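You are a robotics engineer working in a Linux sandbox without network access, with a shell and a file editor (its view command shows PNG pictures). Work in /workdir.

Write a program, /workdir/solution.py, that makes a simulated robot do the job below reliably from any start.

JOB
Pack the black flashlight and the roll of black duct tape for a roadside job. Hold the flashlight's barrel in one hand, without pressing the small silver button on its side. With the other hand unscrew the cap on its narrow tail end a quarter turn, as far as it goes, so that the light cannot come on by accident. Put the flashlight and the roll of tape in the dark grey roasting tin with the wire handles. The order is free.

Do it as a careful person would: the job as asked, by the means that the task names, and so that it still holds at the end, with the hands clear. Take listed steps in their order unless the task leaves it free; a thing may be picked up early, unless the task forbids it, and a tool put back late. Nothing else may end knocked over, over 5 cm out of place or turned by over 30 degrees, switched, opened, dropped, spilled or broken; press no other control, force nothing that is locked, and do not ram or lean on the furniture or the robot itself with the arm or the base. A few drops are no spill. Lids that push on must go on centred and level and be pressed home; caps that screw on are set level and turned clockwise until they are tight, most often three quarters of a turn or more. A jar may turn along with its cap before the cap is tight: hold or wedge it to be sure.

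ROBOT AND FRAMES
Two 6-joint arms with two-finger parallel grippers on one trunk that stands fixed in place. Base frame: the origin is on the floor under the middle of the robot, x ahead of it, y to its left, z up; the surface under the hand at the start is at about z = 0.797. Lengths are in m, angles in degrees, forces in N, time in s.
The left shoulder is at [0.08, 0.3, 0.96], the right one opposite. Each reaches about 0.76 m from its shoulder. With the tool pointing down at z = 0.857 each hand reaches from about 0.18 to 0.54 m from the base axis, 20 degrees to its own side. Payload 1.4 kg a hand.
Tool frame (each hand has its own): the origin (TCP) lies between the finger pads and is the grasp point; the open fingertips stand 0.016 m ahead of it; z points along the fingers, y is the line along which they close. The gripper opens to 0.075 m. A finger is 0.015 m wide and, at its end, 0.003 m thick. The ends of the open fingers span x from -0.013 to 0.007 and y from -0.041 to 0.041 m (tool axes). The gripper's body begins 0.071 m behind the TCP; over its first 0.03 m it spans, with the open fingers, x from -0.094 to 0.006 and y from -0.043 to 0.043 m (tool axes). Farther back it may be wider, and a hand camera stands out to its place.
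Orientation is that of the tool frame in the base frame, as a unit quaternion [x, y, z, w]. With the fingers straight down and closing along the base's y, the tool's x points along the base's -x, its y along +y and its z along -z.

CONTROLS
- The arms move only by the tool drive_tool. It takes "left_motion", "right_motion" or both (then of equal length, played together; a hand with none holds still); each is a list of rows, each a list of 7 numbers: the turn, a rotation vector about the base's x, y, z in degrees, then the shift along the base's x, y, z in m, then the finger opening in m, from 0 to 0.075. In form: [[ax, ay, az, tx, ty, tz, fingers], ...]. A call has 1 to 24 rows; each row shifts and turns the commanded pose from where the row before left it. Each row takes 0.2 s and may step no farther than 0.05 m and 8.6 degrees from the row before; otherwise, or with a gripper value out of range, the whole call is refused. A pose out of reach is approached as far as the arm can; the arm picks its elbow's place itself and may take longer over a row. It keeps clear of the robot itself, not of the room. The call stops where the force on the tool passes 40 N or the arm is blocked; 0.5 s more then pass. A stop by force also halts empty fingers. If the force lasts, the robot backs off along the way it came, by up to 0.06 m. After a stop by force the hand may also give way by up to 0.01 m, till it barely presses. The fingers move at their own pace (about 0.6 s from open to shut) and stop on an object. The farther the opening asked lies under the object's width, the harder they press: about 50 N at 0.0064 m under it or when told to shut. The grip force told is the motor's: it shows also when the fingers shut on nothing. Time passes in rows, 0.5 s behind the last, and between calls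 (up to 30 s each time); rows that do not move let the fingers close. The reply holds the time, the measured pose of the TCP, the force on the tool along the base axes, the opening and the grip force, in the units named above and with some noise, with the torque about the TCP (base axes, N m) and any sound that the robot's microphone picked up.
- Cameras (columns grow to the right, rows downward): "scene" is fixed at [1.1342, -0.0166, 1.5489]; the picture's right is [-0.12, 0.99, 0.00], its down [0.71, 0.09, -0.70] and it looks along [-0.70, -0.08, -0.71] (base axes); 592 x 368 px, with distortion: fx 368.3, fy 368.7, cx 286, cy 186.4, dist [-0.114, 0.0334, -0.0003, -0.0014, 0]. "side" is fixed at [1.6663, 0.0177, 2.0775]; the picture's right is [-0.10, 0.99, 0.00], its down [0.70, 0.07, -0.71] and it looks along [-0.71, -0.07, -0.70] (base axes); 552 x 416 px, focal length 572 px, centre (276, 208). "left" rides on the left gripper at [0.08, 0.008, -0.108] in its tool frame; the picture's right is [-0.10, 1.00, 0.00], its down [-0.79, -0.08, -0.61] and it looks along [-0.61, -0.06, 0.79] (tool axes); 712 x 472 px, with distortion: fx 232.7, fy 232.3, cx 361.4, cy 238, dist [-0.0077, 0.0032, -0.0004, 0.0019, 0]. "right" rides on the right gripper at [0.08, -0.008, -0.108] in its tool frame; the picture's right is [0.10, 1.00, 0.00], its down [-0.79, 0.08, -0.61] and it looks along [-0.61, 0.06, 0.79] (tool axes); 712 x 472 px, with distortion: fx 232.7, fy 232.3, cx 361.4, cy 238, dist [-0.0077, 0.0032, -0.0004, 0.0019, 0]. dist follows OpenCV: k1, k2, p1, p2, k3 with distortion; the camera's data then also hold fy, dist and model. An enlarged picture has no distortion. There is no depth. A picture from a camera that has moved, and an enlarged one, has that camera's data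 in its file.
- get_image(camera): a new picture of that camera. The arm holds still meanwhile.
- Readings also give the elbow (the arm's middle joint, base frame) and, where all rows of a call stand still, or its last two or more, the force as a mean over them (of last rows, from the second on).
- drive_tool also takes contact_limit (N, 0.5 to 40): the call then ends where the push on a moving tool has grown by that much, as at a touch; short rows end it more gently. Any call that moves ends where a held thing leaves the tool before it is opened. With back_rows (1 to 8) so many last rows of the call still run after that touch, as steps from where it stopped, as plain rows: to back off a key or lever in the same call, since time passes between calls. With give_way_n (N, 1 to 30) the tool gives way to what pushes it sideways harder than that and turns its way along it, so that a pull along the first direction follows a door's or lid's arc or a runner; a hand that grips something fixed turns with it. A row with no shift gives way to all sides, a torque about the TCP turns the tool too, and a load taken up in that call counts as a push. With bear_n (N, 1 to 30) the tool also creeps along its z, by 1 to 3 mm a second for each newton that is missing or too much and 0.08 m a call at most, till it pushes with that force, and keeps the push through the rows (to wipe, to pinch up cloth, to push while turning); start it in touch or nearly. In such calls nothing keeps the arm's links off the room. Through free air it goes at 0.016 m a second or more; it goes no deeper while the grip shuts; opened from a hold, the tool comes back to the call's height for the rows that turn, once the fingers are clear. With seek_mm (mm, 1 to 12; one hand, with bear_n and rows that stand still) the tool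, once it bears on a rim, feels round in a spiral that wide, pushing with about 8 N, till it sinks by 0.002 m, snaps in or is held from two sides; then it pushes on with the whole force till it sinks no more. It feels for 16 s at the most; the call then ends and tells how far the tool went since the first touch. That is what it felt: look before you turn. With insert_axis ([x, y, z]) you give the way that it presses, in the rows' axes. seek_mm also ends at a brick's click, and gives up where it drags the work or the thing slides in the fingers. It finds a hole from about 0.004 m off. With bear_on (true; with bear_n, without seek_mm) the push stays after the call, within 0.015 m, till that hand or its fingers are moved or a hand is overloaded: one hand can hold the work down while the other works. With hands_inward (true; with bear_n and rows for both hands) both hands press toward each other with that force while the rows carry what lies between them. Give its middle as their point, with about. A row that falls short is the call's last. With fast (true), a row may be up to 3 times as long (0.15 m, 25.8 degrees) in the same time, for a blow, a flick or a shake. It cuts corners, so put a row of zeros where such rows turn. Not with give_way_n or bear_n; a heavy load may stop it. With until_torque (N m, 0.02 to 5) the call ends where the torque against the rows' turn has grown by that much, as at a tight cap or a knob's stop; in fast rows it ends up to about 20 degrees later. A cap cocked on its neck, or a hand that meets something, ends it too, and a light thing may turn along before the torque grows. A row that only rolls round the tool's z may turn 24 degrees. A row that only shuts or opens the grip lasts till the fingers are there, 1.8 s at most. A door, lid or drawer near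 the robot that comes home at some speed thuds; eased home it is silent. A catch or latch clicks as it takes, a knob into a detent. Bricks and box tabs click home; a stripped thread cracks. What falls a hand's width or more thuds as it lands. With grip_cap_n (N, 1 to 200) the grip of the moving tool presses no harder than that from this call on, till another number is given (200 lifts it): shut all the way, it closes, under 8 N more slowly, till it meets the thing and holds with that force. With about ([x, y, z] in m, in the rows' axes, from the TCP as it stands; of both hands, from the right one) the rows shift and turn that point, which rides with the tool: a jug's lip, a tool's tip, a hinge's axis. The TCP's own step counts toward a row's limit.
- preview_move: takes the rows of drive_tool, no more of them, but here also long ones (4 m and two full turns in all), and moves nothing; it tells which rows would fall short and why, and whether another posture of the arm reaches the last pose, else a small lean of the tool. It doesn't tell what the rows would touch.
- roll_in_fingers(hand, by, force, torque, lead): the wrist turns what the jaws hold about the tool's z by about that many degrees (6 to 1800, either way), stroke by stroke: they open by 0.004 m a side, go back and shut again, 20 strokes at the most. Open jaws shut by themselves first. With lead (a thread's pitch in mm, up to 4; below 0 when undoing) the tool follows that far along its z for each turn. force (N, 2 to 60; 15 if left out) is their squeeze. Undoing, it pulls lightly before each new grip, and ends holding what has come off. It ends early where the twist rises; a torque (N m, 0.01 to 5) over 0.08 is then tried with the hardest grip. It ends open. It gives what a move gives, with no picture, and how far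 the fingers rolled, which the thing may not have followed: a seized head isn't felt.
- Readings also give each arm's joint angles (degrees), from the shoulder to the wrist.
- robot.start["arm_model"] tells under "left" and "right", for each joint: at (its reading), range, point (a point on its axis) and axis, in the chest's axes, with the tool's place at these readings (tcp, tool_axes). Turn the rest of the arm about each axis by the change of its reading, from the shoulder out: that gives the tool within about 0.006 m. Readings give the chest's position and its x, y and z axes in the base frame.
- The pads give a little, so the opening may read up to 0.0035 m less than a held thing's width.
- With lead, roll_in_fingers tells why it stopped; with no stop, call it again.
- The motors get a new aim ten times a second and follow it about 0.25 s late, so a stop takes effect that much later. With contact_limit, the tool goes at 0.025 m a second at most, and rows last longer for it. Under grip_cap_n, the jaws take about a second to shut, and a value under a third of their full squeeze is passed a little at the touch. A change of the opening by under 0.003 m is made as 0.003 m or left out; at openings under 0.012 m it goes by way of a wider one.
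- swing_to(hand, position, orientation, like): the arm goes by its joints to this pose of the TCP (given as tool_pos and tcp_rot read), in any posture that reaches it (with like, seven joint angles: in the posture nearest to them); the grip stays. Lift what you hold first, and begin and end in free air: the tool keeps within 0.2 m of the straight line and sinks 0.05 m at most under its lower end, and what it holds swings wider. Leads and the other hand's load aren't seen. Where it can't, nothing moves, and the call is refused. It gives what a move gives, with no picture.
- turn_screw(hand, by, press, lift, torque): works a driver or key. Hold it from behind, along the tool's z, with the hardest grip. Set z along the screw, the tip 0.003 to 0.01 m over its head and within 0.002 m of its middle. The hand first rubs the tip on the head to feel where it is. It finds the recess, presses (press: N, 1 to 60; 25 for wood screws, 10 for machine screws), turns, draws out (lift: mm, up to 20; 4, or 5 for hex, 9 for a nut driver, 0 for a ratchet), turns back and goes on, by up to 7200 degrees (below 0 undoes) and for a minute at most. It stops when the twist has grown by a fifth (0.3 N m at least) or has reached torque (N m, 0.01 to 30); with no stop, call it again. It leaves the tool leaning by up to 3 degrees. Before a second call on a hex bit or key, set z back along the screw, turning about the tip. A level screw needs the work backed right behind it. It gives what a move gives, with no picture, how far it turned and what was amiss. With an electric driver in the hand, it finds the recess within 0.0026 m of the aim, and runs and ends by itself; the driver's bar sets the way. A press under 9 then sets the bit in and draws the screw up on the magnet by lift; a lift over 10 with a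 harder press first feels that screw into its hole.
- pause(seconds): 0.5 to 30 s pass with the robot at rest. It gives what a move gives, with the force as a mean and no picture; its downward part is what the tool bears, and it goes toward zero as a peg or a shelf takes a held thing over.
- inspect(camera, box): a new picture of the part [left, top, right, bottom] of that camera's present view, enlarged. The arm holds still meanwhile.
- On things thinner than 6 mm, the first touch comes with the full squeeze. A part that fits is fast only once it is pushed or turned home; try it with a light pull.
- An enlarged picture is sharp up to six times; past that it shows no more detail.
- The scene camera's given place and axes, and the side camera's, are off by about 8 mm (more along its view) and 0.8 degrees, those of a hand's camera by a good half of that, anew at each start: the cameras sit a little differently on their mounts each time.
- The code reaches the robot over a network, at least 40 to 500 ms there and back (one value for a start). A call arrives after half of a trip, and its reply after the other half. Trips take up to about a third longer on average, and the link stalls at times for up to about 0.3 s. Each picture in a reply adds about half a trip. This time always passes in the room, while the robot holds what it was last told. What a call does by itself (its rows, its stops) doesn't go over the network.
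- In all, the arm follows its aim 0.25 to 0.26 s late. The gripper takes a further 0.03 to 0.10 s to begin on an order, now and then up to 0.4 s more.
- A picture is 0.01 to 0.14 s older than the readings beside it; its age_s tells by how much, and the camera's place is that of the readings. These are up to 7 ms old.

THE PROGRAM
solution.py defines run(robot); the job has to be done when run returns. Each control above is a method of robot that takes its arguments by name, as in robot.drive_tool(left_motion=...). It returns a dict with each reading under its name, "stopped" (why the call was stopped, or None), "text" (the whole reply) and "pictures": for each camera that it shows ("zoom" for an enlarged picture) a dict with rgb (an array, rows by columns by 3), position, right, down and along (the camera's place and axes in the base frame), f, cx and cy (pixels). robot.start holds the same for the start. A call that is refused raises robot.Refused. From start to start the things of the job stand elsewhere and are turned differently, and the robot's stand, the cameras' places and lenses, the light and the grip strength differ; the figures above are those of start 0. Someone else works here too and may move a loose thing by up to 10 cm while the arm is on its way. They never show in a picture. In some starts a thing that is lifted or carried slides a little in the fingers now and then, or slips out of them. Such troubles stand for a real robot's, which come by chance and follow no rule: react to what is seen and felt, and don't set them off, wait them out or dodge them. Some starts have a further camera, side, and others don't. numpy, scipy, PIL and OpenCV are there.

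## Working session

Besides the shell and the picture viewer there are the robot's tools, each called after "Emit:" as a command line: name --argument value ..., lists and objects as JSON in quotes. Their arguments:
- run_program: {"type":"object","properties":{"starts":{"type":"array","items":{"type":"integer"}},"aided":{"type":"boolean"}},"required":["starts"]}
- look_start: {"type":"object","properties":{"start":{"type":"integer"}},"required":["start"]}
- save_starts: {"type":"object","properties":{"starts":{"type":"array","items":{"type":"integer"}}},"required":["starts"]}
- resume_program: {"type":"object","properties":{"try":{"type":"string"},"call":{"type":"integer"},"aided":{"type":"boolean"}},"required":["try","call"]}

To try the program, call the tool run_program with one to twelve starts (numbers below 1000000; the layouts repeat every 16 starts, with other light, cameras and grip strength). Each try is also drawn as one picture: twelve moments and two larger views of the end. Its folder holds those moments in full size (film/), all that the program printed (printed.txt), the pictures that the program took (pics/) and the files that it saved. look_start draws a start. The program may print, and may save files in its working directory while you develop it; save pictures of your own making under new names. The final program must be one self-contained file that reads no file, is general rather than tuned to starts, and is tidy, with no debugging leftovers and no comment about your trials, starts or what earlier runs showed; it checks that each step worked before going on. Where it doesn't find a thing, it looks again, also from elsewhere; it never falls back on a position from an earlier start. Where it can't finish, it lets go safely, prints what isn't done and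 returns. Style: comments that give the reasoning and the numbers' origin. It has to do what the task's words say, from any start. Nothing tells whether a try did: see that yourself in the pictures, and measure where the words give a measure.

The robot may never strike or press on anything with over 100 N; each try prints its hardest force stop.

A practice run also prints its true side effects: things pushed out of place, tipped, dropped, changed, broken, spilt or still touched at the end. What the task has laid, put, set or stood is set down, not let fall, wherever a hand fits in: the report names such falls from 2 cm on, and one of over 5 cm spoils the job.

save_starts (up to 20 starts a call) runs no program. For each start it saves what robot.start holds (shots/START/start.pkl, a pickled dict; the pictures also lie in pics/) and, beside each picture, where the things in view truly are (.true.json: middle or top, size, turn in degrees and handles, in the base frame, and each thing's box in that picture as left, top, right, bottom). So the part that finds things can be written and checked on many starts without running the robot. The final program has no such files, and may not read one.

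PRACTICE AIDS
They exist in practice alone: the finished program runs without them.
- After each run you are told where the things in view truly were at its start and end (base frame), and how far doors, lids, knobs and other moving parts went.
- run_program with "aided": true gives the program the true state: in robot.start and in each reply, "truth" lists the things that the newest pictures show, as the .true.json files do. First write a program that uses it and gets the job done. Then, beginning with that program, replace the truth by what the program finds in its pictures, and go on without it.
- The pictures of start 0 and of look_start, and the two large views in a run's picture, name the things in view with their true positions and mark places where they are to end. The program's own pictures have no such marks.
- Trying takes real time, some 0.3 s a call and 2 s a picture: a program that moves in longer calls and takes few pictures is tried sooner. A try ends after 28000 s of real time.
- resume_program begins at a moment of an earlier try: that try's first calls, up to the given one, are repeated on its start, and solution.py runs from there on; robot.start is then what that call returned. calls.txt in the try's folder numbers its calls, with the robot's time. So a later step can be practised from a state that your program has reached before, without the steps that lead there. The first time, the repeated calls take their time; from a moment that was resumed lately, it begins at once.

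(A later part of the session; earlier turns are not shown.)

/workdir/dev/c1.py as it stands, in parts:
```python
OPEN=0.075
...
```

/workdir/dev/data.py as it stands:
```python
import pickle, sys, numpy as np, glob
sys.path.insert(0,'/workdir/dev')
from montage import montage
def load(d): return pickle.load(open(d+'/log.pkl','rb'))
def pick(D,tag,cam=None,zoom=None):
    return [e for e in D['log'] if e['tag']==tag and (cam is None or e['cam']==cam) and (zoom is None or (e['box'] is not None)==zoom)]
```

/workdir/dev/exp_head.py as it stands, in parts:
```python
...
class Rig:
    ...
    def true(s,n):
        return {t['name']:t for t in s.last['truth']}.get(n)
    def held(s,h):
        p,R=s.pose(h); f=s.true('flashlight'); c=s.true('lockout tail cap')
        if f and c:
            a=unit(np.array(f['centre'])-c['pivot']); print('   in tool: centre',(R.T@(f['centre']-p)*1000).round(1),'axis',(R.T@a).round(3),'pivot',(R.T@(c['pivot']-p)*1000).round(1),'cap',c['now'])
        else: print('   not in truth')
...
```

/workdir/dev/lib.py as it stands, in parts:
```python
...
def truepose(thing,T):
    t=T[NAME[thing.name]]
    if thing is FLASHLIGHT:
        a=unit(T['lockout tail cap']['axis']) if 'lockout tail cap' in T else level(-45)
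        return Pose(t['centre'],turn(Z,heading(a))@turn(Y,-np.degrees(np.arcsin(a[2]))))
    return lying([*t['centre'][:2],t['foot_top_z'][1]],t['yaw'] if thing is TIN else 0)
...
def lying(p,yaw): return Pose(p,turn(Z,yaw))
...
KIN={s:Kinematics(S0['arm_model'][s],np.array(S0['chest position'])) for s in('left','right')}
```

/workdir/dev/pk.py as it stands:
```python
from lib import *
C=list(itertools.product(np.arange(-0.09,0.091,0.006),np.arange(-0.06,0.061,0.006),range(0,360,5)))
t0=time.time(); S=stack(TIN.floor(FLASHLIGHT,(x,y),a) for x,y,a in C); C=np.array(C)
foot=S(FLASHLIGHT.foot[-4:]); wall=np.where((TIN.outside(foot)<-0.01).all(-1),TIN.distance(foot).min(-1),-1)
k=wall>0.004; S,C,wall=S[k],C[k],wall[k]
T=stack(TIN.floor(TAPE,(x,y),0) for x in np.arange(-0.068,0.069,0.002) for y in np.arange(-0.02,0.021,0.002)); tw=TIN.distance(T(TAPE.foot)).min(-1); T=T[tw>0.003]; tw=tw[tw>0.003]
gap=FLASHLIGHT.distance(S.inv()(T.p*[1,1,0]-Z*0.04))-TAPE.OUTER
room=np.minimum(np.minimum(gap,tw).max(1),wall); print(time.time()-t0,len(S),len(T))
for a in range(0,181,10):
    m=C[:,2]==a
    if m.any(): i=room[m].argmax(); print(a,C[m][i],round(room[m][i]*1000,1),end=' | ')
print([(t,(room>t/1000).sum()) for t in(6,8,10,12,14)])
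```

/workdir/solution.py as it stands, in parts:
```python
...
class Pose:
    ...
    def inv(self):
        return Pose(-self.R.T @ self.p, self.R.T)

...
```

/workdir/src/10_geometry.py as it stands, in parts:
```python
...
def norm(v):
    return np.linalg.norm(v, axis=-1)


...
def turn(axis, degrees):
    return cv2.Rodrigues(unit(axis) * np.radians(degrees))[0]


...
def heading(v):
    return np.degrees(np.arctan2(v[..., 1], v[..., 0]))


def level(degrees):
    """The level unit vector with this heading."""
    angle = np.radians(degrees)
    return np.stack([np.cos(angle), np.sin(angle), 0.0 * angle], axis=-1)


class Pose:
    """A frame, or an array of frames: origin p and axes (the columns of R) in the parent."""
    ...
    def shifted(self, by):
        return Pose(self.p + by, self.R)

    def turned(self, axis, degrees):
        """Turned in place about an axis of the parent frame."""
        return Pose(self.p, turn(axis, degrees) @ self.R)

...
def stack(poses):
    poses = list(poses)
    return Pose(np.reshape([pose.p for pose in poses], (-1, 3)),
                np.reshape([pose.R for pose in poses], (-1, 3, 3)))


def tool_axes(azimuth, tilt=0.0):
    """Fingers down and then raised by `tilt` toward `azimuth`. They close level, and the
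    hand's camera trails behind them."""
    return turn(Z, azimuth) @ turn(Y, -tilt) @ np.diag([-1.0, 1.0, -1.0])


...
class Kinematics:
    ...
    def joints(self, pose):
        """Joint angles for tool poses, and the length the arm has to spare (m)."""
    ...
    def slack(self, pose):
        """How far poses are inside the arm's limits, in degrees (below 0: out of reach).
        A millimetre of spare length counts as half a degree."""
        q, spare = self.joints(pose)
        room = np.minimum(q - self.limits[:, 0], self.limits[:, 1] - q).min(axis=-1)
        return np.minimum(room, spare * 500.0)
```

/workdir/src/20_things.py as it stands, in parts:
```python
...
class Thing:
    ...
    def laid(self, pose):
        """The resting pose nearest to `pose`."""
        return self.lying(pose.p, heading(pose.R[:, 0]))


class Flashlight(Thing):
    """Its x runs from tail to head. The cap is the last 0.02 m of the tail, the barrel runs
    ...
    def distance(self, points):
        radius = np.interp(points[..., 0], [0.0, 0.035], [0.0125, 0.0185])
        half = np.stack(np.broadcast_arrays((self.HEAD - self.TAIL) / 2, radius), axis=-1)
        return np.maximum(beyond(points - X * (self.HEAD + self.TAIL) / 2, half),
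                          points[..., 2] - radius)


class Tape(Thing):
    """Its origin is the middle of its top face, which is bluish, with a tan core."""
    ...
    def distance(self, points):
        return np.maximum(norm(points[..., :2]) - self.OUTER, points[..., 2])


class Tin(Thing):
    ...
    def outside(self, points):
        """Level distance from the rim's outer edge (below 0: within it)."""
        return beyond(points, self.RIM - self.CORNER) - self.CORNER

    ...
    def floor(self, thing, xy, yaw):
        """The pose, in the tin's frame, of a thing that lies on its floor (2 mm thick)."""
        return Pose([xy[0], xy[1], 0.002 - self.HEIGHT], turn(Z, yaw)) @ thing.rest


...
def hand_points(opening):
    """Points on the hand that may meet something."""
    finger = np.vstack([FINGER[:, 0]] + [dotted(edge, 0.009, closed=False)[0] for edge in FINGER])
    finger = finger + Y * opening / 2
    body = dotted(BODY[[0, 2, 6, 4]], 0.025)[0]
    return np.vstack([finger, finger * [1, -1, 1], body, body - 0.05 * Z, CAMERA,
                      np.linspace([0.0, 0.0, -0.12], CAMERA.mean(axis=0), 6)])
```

```bash
cd /workdir && cat dev/st.py; sed -i 's/len(S),len(T)/len(S.p),len(T.p)/' dev/pk.py; cd /workdir && timeout 300 python3 dev/pk.py; python3 - <<'E'
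import json,glob
for s in range(16):
    T={}
    for g in glob.glob(f'/workdir/shots/{s}/pics/*.true.json'): T.update({t['name']:t for t in json.load(open(g))['things']})
    print(s,'fl',[round(v,3) for v in T['flashlight']['centre'][:2]],'tape',[round(v,3) for v in T['duct tape roll']['centre'][:2]],'tin',[round(v,3) for v in T['roasting tin']['centre'][:2]],round(T['roasting tin']['yaw']))
print({k:(v['centre'],v.get('size')) for k,v in T.items()})
E
```

```text
from lib import *
def skin(opening,n=7):
    P=[]
    for c in hand_parts(opening):
        for a,b in itertools.combinations(c,2): P+=list(np.linspace(a,b,max(2,int(norm(a-b)/0.006))))
    # stalk and wrist
    P+=list(np.linspace([0,0,-0.122],[0.08,0,-0.122],14))
    for z in np.arange(-0.2,-0.1,0.01): P+=list(ring(0.035,z,count=24)+[-0.044,0,0])
    return np.array(P)
def barrel(tau,s=-0.028): return Pose([s,0,0.004],tool_axes(0,tau))
def cap(roll,back=0): return Pose([-0.088-0.001-back,0,0],np.column_stack([Z,-Y,X])@turn(Z,roll))  # roll 0: camera on the holder's side
if __name__=='__main__':
  print(KIN['left'].limits, KIN['left'].shoulder)
  for tau in(-10,0,10,20):
    tree=cKDTree(barrel(tau)(skin(0.024)))
    for op in(0.025,0.05):
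      print(tau,op,[(r,int(1000*tree.query(cap(r)(skin(op)))[0].min())) for r in range(0,181,15)])
  for tau in(0,10,20):
   for y in(0.0,0.08,0.16,0.24):
    best=[]
    C=[(x,z,h,dip,spin) for x in(.42,.46,.5) for z in(.89,.92) for h in range(0,180,15) for dip in(20,30,40,50,60,70) for spin in range(-60,61,15)]
    F=stack(Pose([x,y,z],turn(Z,h)@turn(Y,dip)@turn(X,spin))@Pose([0.028,0,0]) for x,z,h,dip,spin in C)
    sl=KIN['left'].slack(F@barrel(tau)); rolls=np.arange(-180,181+120,15)
    sr=np.minimum(KIN['right'].slack(F[:,None]@stack(cap(r) for r in rolls)),KIN['right'].slack(F[:,None]@stack(cap(r,0.05) for r in rolls)))
    for k in range(25):
        s=np.minimum(sl,sr[:,k:k+9].min(1)); i=s.argmax(); best.append((round(s[i]),rolls[k+8],C[i]))
    print(tau,y,[(int(a),int(b),c) for a,b,c in sorted(best,reverse=True)[:3]])
2.6494340896606445 8600 1407
0 [ 0.054 -0.054  0.   ] 6.7 | 10 [ 0.042 -0.048 10.   ] 7.9 | 20 [ 0.048 -0.03  20.   ] 8.5 | 30 [ 0.054 -0.018 30.   ] 10.4 | 40 [ 0.054 -0.006 40.   ] 11.4 | 50 [ 0.054  0.006 50.   ] 14.1 | 60 [-0.066  0.006 60.   ] 7.1 | 90 [-0.09   0.012 90.   ] 5.0 | 120 [ -0.072   0.006 120.   ] 7.1 | 130 [ -0.06    0.006 130.   ] 14.1 | 140 [ -0.054  -0.006 140.   ] 11.4 | 150 [ -0.054  -0.018 150.   ] 10.4 | 160 [ -0.048  -0.03  160.   ] 8.5 | 170 [ -0.054  -0.048 170.   ] 7.9 | 180 [ -0.054  -0.054 180.   ] 6.7 | [(6, np.int64(900)), (8, np.int64(364)), (10, np.int64(144)), (12, np.int64(20)), (14, np.int64(8))]
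0 fl [0.472, 0.138] tape [0.751, 0.114] tin [0.485, -0.226] 76
1 fl [0.472, 0.038] tape [0.739, 0.024] tin [0.448, -0.249] 93
2 fl [0.522, 0.188] tape [0.738, 0.189] tin [0.561, -0.284] -69
3 fl [0.522, 0.188] tape [0.72, 0.1] tin [0.504, -0.13] 93
4 fl [0.472, 0.138] tape [0.678, 0.104] tin [0.469, -0.286] 108
5 fl [0.472, 0.138] tape [0.708, 0.12] tin [0.436, -0.179] -99
6 fl [0.472, 0.138] tape [0.681, 0.158] tin [0.466, -0.233] 162
7 fl [0.472, 0.038] tape [0.702, 0.034] tin [0.477, -0.245] -88
8 fl [0.472, 0.238] tape [0.728, 0.222] tin [0.485, -0.194] 103
9 fl [0.522, 0.188] tape [0.782, 0.193] tin [0.524, -0.213] -175
10 fl [0.522, 0.188] tape [0.728, 0.177] tin [0.469, -0.183] 85
11 fl [0.522, 0.188] tape [0.777, 0.175] tin [0.532, -0.149] 85
12 fl [0.522, 0.238] tape [0.72, 0.15] tin [0.521, -0.101] -179
13 fl [0.472, 0.038] tape [0.751, 0.013] tin [0.468, -0.313] -94
14 fl [0.522, 0.188] tape [0.755, 0.165] tin [0.518, -0.033] 176
15 fl [0.522, 0.188] tape [0.754, 0.157] tin [0.521, -0.258] -129
{'flashlight': ([0.522, 0.188, 0.814], [0.037, 0.037, 0.136]), 'lockout tail cap': ([0.466, 0.244, 0.81], None), 'roasting tin': ([0.521, -0.258, 0.822], [0.34, 0.2, 0.05]), 'duct tape roll': ([0.754, 0.157, 0.824], [0.116, 0.116, 0.049]), 'flashlight button': ([0.535, 0.175, 0.831], None), 'near left captive bolt': ([0.792, -0.277, 0.847], None), 'near second captive bolt': ([0.784, -0.418, 0.842], None), 'steel parts dish': ([0.79, 0.41, 0.818], [0.15, 0.146, 0.042]), 'rail bolt': ([0.82, -0.397, 0.853], [0.013, 0.013, 0.026]), 'port gasket': ([0.831, -0.338, 0.869], [0.068, 0.05, 0.006])}
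```

View /workdir/start0/pics/000_scene.png

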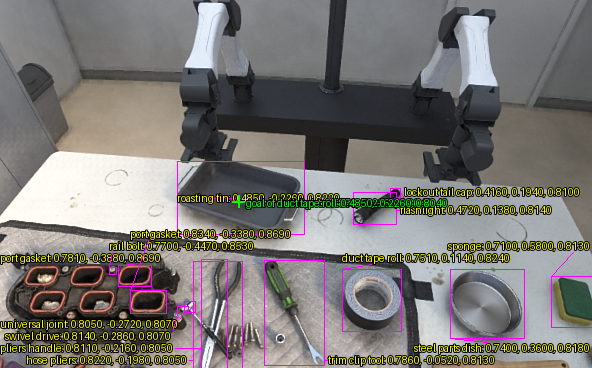

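```bash
cd /workdir && python3 - <<'E'
import json,glob,numpy as np
for s in range(16):
    T={}
    for g in glob.glob(f'/workdir/shots/{s}/pics/*.true.json'): T.update({t['name']:t for t in json.load(open(g))['things']})
    c=np.array(T['duct tape roll']['centre'][:2])
    print(s,c.round(3),[(k,np.round(v['centre'][:2],3).tolist(),v.get('size'),v.get('yaw')) for k,v in T.items() if k not in('duct tape roll','flashlight','lockout tail cap','flashlight button','roasting tin') and (np.linalg.norm(np.array(v['centre'][:2])-c)<0.23 or v['centre'][0]<0.66)])
E
grep -n "drag\|hook" -i runs/007_start10/printed.txt | head -5; sed -n 1,40p runs/007_start10/printed.txt | cut -c1-220
```

```text
0 [0.751 0.114] [('trim clip tool', [0.786, -0.052], [0.146, 0.222, 0.03], -90.0)]
1 [0.739 0.024] [('trim clip tool', [0.786, -0.152], [0.146, 0.222, 0.03], -90.0)]
2 [0.738 0.189] [('steel parts dish', [0.79, 0.41], [0.15, 0.146, 0.042], -90.0)]
3 [0.72 0.1 ] []
4 [0.678 0.104] [('trim clip tool', [0.786, -0.052], [0.146, 0.222, 0.03], -90.0)]
5 [0.708 0.12 ] [('trim clip tool', [0.786, -0.052], [0.146, 0.222, 0.03], -90.0)]
6 [0.681 0.158] [('steel parts dish', [0.74, 0.36], [0.15, 0.146, 0.042], -90.0)]
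7 [0.702 0.034] [('steel parts dish', [0.74, 0.26], [0.15, 0.146, 0.042], -90.0), ('trim clip tool', [0.786, -0.152], [0.146, 0.222, 0.03], -90.0)]
8 [0.728 0.222] []
9 [0.782 0.193] [('steel parts dish', [0.79, 0.41], [0.15, 0.146, 0.042], -90.0)]
10 [0.728 0.177] []
11 [0.777 0.175] []
12 [0.72 0.15] []
13 [0.751 0.013] [('trim clip tool', [0.786, -0.152], [0.146, 0.222, 0.03], -90.0)]
14 [0.755 0.165] []
15 [0.754 0.157] []
EXTRA ['left hand out of reach, approached as far as the arm can: row 6 (row 6: joint 4 at its end (1 is at the shoulder); short by 0.001 m and 8.0 degrees)']
turn left 31.0 [0.4911 0.1117 0.9235]  q [27.1, 55.9, 0.0, 34.7, 83.3, 106.2, 24.0] F [-11.6, 6.2, -6.1] T [-0.23, -0.42, -0.1] w 0.024 57.1 None
er_width: 0.075
right_finger_force: 0.0
right_joint angles: [-48.5, 13.6, 0.0, 83.8, 72.4, 90.7, 1.6]
right_elbow: [0.1139, -0.361, 1.217]
left joints allow a turn about the tool's z of: [140.0, -90.0]
chest position: [-0.0, -0.0, 0.96]
chest axes: [[1.0, 0.0, 0.0], [0.0, 1.0, 0.0], [0.0, 0.0, 1.0]]
go left 32.2 [0.4697 0.2101 0.9287] err [-10.3  10.1  -1.3] [2.5 3.3 0.1] q [12.6, 38.6, 0.0, 63.8, 71.6, 93.9, 12.3] F [6.4, -1.8, 0.9] T [0.09, -0.01, 0.12] w 0.024 56.9 None
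go left 35.1 [0.4691 0.211  0.9253] err [-10.9  11.   -4.7] [ 2.4 -0.8 -0. ] q [19.0, 36.8, 0.0, 68.8, 74.5, 92.5, -71.0] F [8.0, -2.6, -0.5] T [0.07, 0.01, 0.08] w 0.024 56.9 None
EXTRA ['left hand out of reach, approached as far as the arm can: row 2 (row 2: joint 4 at its end (1 is at the shoulder); short by 0.003 m and 3.0 degrees)']
go left 36.5 [0.4608 0.2085 0.9316] err [10.8  8.5  1.6] [  1.8 -18.9  -0.7] q [18.7, 42.3, 0.0, 58.4, 85.7, 90.0, -71.8] F [-11.2, 2.7, -5.3] T [0.06, -0.3, -0.02] w 0.024 57.4 None
go left 38.6 [0.4506 0.2118 0.9219] err [ 0.6 11.8 -8.1] [  2.7 -14.4   0.9] q [26.1, 6.6, 0.0, 124.0, 13.9, 108.8, -69.7] F [4.9, -1.8, -1.7] T [0.01, 0.13, -0.01] w 0.024 57.3 None
```

```bash
cd /workdir && cat > src/50_table.py <<'E'


# ---------------------------------------------------------------- planning

def on_cap(roll, back=0.0):
    """The tool on the flashlight's cap, from behind and along its axis. The tips reach
    0.015 m onto the cap, which is 0.02 m long. At roll 0 its camera is beside the other hand."""
    return Pose([Flashlight.TAIL - 0.001 - back, 0.0, 0.0], np.column_stack([Z, -Y, X]) @ turn(Z, roll))


def in_hole(arm, tape):
    """The tool with its shut fingers hooked behind the near wall of the roll of tape: as
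    steep and as deep as the arm's reach allows, with the camera kept off the table."""
    azimuth = heading(tape.p - arm.kin.base)
    tilts, depths, _ = box(np.arange(25, 67, 1.5), np.arange(0.008, 0.025, 0.002), [0]).T
    across = depths * np.tan(np.radians(tilts))
    axes = np.array([tool_axes(azimuth, tilt) for tilt in tilts])
    tips = (across - Tape.HOLE)[:, None] * level(azimuth) - depths[:, None] * Z
    tools = Pose(tape.p + tips - axes @ TIP, axes)
    q, spare = arm.kin.joints(tools)
    camera = tools(CAMERA)[..., 2].min(axis=1) - (tape.p[2] - Tape.HEIGHT)
    room = np.min([spare, (arm.kin.limits[3, 1] - q[:, 3]) / 500, camera - 0.004, 0.058 - across], axis=0)
    return tools[np.argmax(100 * np.minimum(room, 0.012) + 12 * depths - 0.004 * tilts)]


class Table:
    """Where the things are, and which hand can take them where."""

    def __init__(self, arms):
        self.arms = arms
        self.poses = {}         # in the base frame
        self.packed = {}        # of what lies in the tin, in the tin's frame

    def note(self, thing, pose):
        """Records that a thing rests at about this pose."""
        pose = thing.laid(pose)
        if thing is TIN:
            if TIN in self.poses and dot(pose.R[:, 0], self.poses[TIN].R[:, 0]) < 0:
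                pose = pose.turned(Z, 180)          # both ends look alike
            self.poses.update({other: pose @ inside for other, inside in self.packed.items()})
        elif TIN in self.poses and TIN.outside(self.poses[TIN].inv()(pose.p)) < 0:
            self.packed[thing] = self.poses[TIN].inv() @ pose
        else:
            self.packed.pop(thing, None)
        self.poses[thing] = pose

    def forget(self, thing):
        self.poses.pop(thing, None)
        self.packed.pop(thing, None)

    def clearance(self, clouds, but):
        """From each cloud of points to the nearest thing other than `but`."""
        return np.min([thing.distance(pose.inv()(clouds)).min(axis=-1)
                       for thing, pose in self.poses.items() if thing is not but], axis=0)

    def ease(self, arm, tools, opening, thing):
        """Rates poses of the tool. Up to 1 is given for 14 degrees of play in the joints and
        0.014 m of room round the hand, which cover the arm's errors; tilt costs a little."""
        score = np.minimum(arm.kin.slack(tools), arm.kin.slack(tools.shifted(0.02 * Z))) / 14
        able = score > 0
        room = self.clearance(tools[able](hand_points(opening)), thing) / 0.014
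        score[able] = np.minimum(np.minimum(score[able], room), 1.0)
        return score - 0.25 * np.arccos(np.clip(-tools.R[..., 2, 2], -1, 1))

    def grasps(self, arm, thing, poses, grips, opening):
        """For each pose of a thing and each grip: the tool's pose and its ease."""
        spins = stack(Pose(R=turn(Z, spin)) for spin in thing.spins)
        tools = poses[:, None, None] @ spins @ grips[:, None]
        scores = self.ease(arm, tools, opening, thing)
        best = (*np.indices(scores.shape[:2]), scores.argmax(axis=2))
        return tools[best], scores[best]

    def tin_spots(self, thing):
        """Resting poses for a thing in the tin, each with a score for the room it leaves.
        The floor has room for both only with the flashlight aslant across one end. The walls
        slope and guide a thing in, so 4 mm more is counted there."""
        def spots(kind, xs, ys, yaws):
            poses = stack(TIN.floor(kind, spot, spot[2]) for spot in box(xs, ys, yaws))
            feet = poses(kind.foot[-4:] if kind is FLASHLIGHT else kind.foot)
            room = np.minimum(TIN.distance(feet), -TIN.outside(feet)).min(axis=1) + 0.004
            return poses[room > 0.005], room[room > 0.005]

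        rolls, roll_room = spots(TAPE, np.arange(-0.068, 0.069, 0.004), np.arange(-0.02, 0.021, 0.004), [0])
        lights, light_room = spots(FLASHLIGHT, np.arange(-0.09, 0.091, 0.006),
                                   np.arange(-0.06, 0.061, 0.006), range(0, 360, 10))
        if thing is FLASHLIGHT and TAPE in self.packed:
            rolls, roll_room = stack([self.packed[TAPE]]), np.ones(1)
        if thing is TAPE and FLASHLIGHT in self.packed:
            lights, light_room = stack([self.packed[FLASHLIGHT]]), np.ones(1)
        between = FLASHLIGHT.distance(lights.inv()(rolls.p - Z * Tape.HEIGHT)) - Tape.OUTER
        room = np.minimum(between, np.minimum(light_room[:, None], roll_room))
        poses, room = (rolls, room.max(axis=0)) if thing is TAPE else (lights, room.max(axis=1))
        best = np.argsort(-room)[:40 if thing is TAPE else 400]
        return self.poses[TIN] @ poses[best], np.minimum(room[best] / 0.015, 1.0)

    def table_spots(self, thing):
        """Resting poses on the bare strip of table between the hands' starting place (x = 0.4)
        and the mat (from x = 0.63), each with a score for its distance from the other things."""
        yaws = range(0, 360, 15) if thing is FLASHLIGHT else [0]
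        poses = stack(thing.lying(spot, spot[2]) for spot in
                      box(np.arange(0.46, 0.56, 0.02), np.arange(-0.3, 0.31, 0.02), yaws))
        feet = poses(thing.foot)
        strip = 0.11 - np.abs(feet[..., 0] - 0.515).max(axis=1)
        room = np.minimum(self.clearance(feet, thing) / 0.04, 0.7 + strip / 0.07)
        good = (room > 0.5) & (strip > 0)
        return poses[good], np.minimum(room[good], 1.0)

    def placings(self, arm, thing, spots, grips):
        """For each spot and each grip: the tool's pose, and how good the whole is."""
        tools, scores = self.grasps(arm, thing, spots[0], grips, thing.widths[1] + 0.008)
        return tools, np.minimum(scores, spots[1][:, None]) + 0.1 * (scores + spots[1][:, None]) - 0.2

    def route(self, thing, ends):
        """Plans how to pick a thing up. `ends` tells for each arm how well each grip serves
        what is to follow. Gives the plan's score, the arm, its grip, the tool's pose, and
        None or, if the thing has first to be laid down for a better grip, the spots for that."""
        spots, room = self.table_spots(thing)
        regrip = {arm: self.grasps(arm, thing, spots, thing.grips, thing.opening)[1] for arm in self.arms}
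        onward = np.max([np.minimum(regrip[arm], end) + 0.1 * regrip[arm] - 0.1
                         for arm, end in ends.items()], axis=(0, 2))
        relay = spots, np.minimum(room, onward) + 0.1 * (room + onward) - 0.2
        plans = []
        for arm in self.arms:
            tools, pick = self.grasps(arm, thing, stack([self.poses[thing]]), thing.grips, thing.opening)
            # Laying the thing down and taking it again has its own risks, so it costs 0.2.
            ways = [(np.minimum(regrip[arm], relay[1][:, None]).max(axis=0) - 0.2, relay)]
            for after, way in ways + ([(ends[arm], None)] if arm in ends else []):
                scores = np.minimum(pick[0], after) + 0.1 * (pick[0] + after) - 0.2
                grip = scores.argmax()
                plans.append((scores[grip], arm, thing.grips[grip], tools[0, grip], way))
        return max(plans, key=lambda plan: plan[0])

    def station(self, holder, turner, rolls):
        """Where to hold the flashlight so that the other hand can come at its cap and roll
        through `rolls`. Only with the head dipped and pointing away from that hand do both
        wrists stay within their range; the cap then also shows against the white table."""
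        places = box((0.44, 0.47, 0.5), (0.06, 0.12, 0.18), (0.905, 0.925, 0.945))
        axes = [turn(Z, way) @ turn(Y, dip) @ turn(X, spin)
                for way, dip, spin in box(range(30, 91, 10), (35, 42, 49), range(-60, -14, 10))]
        lights = stack(Pose(place, R) @ Pose(0.025 * X) for place in places for R in axes)
        holds = lights @ holder.held.inv()
        low = holds(holder.points())[..., 2].min(axis=1)
        scores = [self.ease(holder, holds, holder.width, FLASHLIGHT), (low - TABLE) / 0.03,
                  self.clearance(lights(FLASHLIGHT.parts[2]), FLASHLIGHT) / 0.03]
        scores += [self.ease(turner, lights @ on_cap(roll, back), OPEN, FLASHLIGHT)
                   for roll, back in [(rolls[0], 0.1), (rolls[0], 0.0), (rolls[1], 0.0)]]
        best = np.argmax(np.min(scores, axis=0) + 0.05 * np.minimum(scores, 1.0).sum(axis=0))
        return holds[best], np.min(scores, axis=0)[best]

    def haul_goal(self, arm):
        """Where to draw the roll of tape: toward the arm's shoulder until it is 0.49 m from
        there, or up to 20 degrees to one side of that if something is in the way."""
        tape = self.poses[TAPE]
        toward = (arm.kin.base - tape.p) * [1, 1, 0]
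        angles = np.arange(-20, 21, 5)
        ways = level(heading(toward) + angles) * (norm(toward) - 0.49)
        swept = np.concatenate([tape(TAPE.foot) + share * ways[:, None] for share in np.linspace(0, 1, 9)], axis=1)
        room = np.minimum(self.clearance(swept, TAPE), 0.04)
        return tape.p + ways[np.argmax(room - 0.0002 * np.abs(angles))]
E
cat > dev/t8.py <<'E'
from lib import *
class A:
    def __init__(s,side): s.side=side; s.kin=KIN[side]; s.width=0.024; s.load=None
    def points(s): return np.vstack([hand_points(s.width)]+[s.held(p[::3]) for p in s.load.parts])
def gi(thing,g): return int(np.argmin(norm(thing.grips.p-g.p)+np.abs(thing.grips.R-g.R).sum((1,2))))
for s in map(int,sys.argv[1:]):
    T={}
    for g in glob.glob(f'/workdir/shots/{s}/pics/*.true.json'): T.update({t['name']:t for t in json.load(open(g))['things']})
    L,R=A('left'),A('right'); tb=Table([L,R]); t0=time.time()
    for th in(TIN,FLASHLIGHT,TAPE): tb.note(th,truepose(th,T))
    sc,arm,grip,tool,relay=tb.route(FLASHLIGHT,{L:np.array([1,1,0.8]+[-1]*7)})
    line='%d cap:%.2f %s g%d %s'%(s,sc,arm.side[0],gi(FLASHLIGHT,grip),'RELAY' if relay else '')
    L.load=FLASHLIGHT; L.held=grip.inv(); h,q=tb.station(L,R,(-45,-105)); F=h@L.held
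    line+=' st %.2f %s h%.0f d%.0f'%(q,h.p.round(2),heading(F.R[:,0]),-np.degrees(np.arcsin(F.R[2,0])))
    for th in(FLASHLIGHT,TAPE):
        line+=' | '+th.name
        if th is TAPE:
            hk=in_hole(L,tb.poses[TAPE]); line+=' hook t%.0f z%.3f sp%.0f'%(np.degrees(np.arccos(-hk.R[2,2])),hk(TIP)[2]-tb.poses[TAPE].p[2],KIN['left'].joints(hk)[1]*1000)
            g=tb.haul_goal(L); tb.note(TAPE,TAPE.lying(g)); line+=str(g[:2].round(2))
        for k in range(3):
            sp=tb.tin_spots(th); ends={a:tb.placings(a,th,sp,th.grips)[1].max(0) for a in(L,R)}
            sc,arm,grip,tool,relay=tb.route(th,ends)
            tools,scores=tb.placings(arm,th,relay or sp,stack([grip])); i=scores.argmax(); P=(relay or sp)[0][i]; tb.note(th,P)
            line+=' [%.2f %s g%d -> %s %.2f]'%(sc,arm.side[0],gi(th,grip),(P.p[:2].round(2),int(heading(P.R[:,0]))) if relay else 'tin%.0fmm'%(sp[1][i]*15),scores.max())
            if not relay: break
    print(line.replace('array',''),'%.0fs'%(time.time()-t0),flush=True)
E
(python3 dev/t8.py 0 1 2 3 4 5 6 7 & python3 dev/t8.py 8 9 10 11 12 13 14 15; wait) 2>&1 | sort -n
```

```text
0 cap:0.99 l g0  st 0.79 [0.44 0.06 0.91] h50 d42 | flashlight [0.63 l g0 -> (([0.48, 0.08]), 59) 0.85] [0.87 r g3 -> tin15mm 0.89] | tape hook t56 z-0.020 sp12[0.53 0.17] [0.63 l g0 -> (([0.48, 0.06]), 0) 0.85] [0.87 r g1 -> tin15mm 0.89] 5s
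1 cap:0.95 l g1  st 0.80 [0.44 0.06 0.93] h50 d49 | flashlight [0.65 l g0 -> (([0.48, 0.04]), 59) 0.88] [0.91 r g2 -> tin15mm 0.92] | tape hook t60 z-0.012 sp14[0.51 0.12] [0.79 r g3 -> tin15mm 0.82] 4s
2 cap:0.99 l g0  st 0.79 [0.44 0.06 0.91] h50 d42 | flashlight [0.69 l g2 -> (([ 0.46, -0.02]), -75) 0.91] [0.93 r g7 -> tin15mm 0.94] | tape hook t49 z-0.024 sp15[0.54 0.22] [0.70 l g0 -> (([0.5, 0. ]), 0) 0.92] [0.93 r g0 -> tin15mm 0.94] 5s
3 cap:0.99 l g0  st 0.79 [0.44 0.06 0.91] h50 d42 | flashlight [0.83 l g4 -> tin15mm 0.85] | tape hook t49 z-0.024 sp13[0.53 0.16] [0.53 l g0 -> (([0.48, 0.14]), 0) 0.75] [0.79 r g3 -> tin15mm 0.82] 3s
4 cap:0.99 l g0  st 0.79 [0.44 0.06 0.91] h50 d42 | flashlight [0.67 l g0 -> (([0.48, 0.04]), 59) 0.89] [0.91 r g2 -> tin15mm 0.92] | tape hook t37 z-0.024 sp13[0.53 0.15] [0.70 l g0 -> (([0.5, 0. ]), 0) 0.92] [0.93 r g0 -> tin15mm 0.94] 5s
5 cap:0.99 l g0  st 0.79 [0.44 0.06 0.91] h50 d42 | flashlight [0.83 l g4 -> tin15mm 0.85] | tape hook t44 z-0.024 sp16[0.53 0.17] [0.58 l g0 -> (([0.48, 0.1 ]), 0) 0.80] [0.83 r g2 -> tin15mm 0.86] 3s
6 cap:0.99 l g0  st 0.79 [0.44 0.06 0.91] h50 d42 | flashlight [0.67 l g0 -> (([0.48, 0.04]), 59) 0.89] [0.91 r g2 -> tin15mm 0.92] | tape hook t34 z-0.024 sp12[0.54 0.19] [0.70 l g0 -> (([0.5, 0. ]), 0) 0.92] [0.93 r g0 -> tin15mm 0.94] 5s
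7 cap:0.95 l g1  st 0.80 [0.44 0.06 0.93] h50 d49 | flashlight [0.63 l g1 -> (([0.48, 0.06]), 59) 0.85] [0.87 r g3 -> tin15mm 0.89] | tape hook t50 z-0.024 sp12[0.51 0.11] [0.79 r g3 -> tin15mm 0.82] 4s
8 cap:0.99 l g0  st 0.79 [0.44 0.06 0.91] h50 d42 | flashlight [0.58 l g2 -> (([0.52, 0.06]), 14) 0.80] [0.83 r g4 -> tin15mm 0.85] | tape hook t44 z-0.024 sp16[0.55 0.24] [0.79 l g7 -> tin15mm 0.82] 4s
9 cap:0.99 l g0  st 0.79 [0.44 0.06 0.91] h50 d42 | flashlight [0.67 l g0 -> (([0.48, 0.04]), 59) 0.89] [0.91 r g2 -> tin15mm 0.92] | tape hook t60 z-0.014 sp14[0.54 0.23] [0.70 l g0 -> (([0.5, 0. ]), 0) 0.92] [0.93 r g0 -> tin15mm 0.94] 5s
10 cap:0.99 l g0  st 0.79 [0.44 0.06 0.91] h50 d42 | flashlight [0.83 l g4 -> tin15mm 0.85] | tape hook t46 z-0.024 sp14[0.54 0.21] [0.58 l g0 -> (([0.48, 0.1 ]), 0) 0.80] [0.83 r g2 -> tin15mm 0.86] 4s
11 cap:0.99 l g0  st 0.79 [0.44 0.06 0.91] h50 d42 | flashlight [0.58 l g0 -> (([0.48, 0.12]), 59) 0.80] [0.83 r g4 -> tin15mm 0.85] | tape hook t58 z-0.014 sp12[0.54 0.22] [0.66 l g3 -> tin12mm 0.70] 4s
12 cap:0.99 l g0  st 0.79 [0.44 0.06 0.91] h50 d42 | flashlight [0.83 l g4 -> tin15mm 0.85] | tape hook t46 z-0.024 sp16[0.54 0.19] [0.58 l g0 -> (([0.48, 0.1 ]), 0) 0.80] [0.83 r g2 -> tin15mm 0.86] 3s
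13 cap:0.95 l g1  st 0.80 [0.44 0.06 0.93] h50 d49 | flashlight [0.69 l g2 -> (([ 0.46, -0.02]), -75) 0.91] [0.93 r g7 -> tin15mm 0.94] | tape hook t63 z-0.008 sp13[0.51 0.11] [0.79 r g3 -> tin15mm 0.82] 4s
14 cap:0.99 l g0  st 0.79 [0.44 0.06 0.95] h60 d42 | flashlight [0.91 l g2 -> tin15mm 0.92] | tape hook t55 z-0.022 sp13[0.54 0.21] [0.70 l g7 -> tin14mm 0.74] 3s
15 cap:0.99 l g0  st 0.79 [0.44 0.06 0.91] h50 d42 | flashlight [0.68 l g2 -> (([ 0.46, -0.02]), -90) 0.90] [0.92 r g7 -> tin15mm 0.94] | tape hook t55 z-0.022 sp13[0.54 0.2 ] [0.70 l g0 -> (([0.5, 0. ]), 0) 0.92] [0.93 r g0 -> tin15mm 0.94] 5s
```

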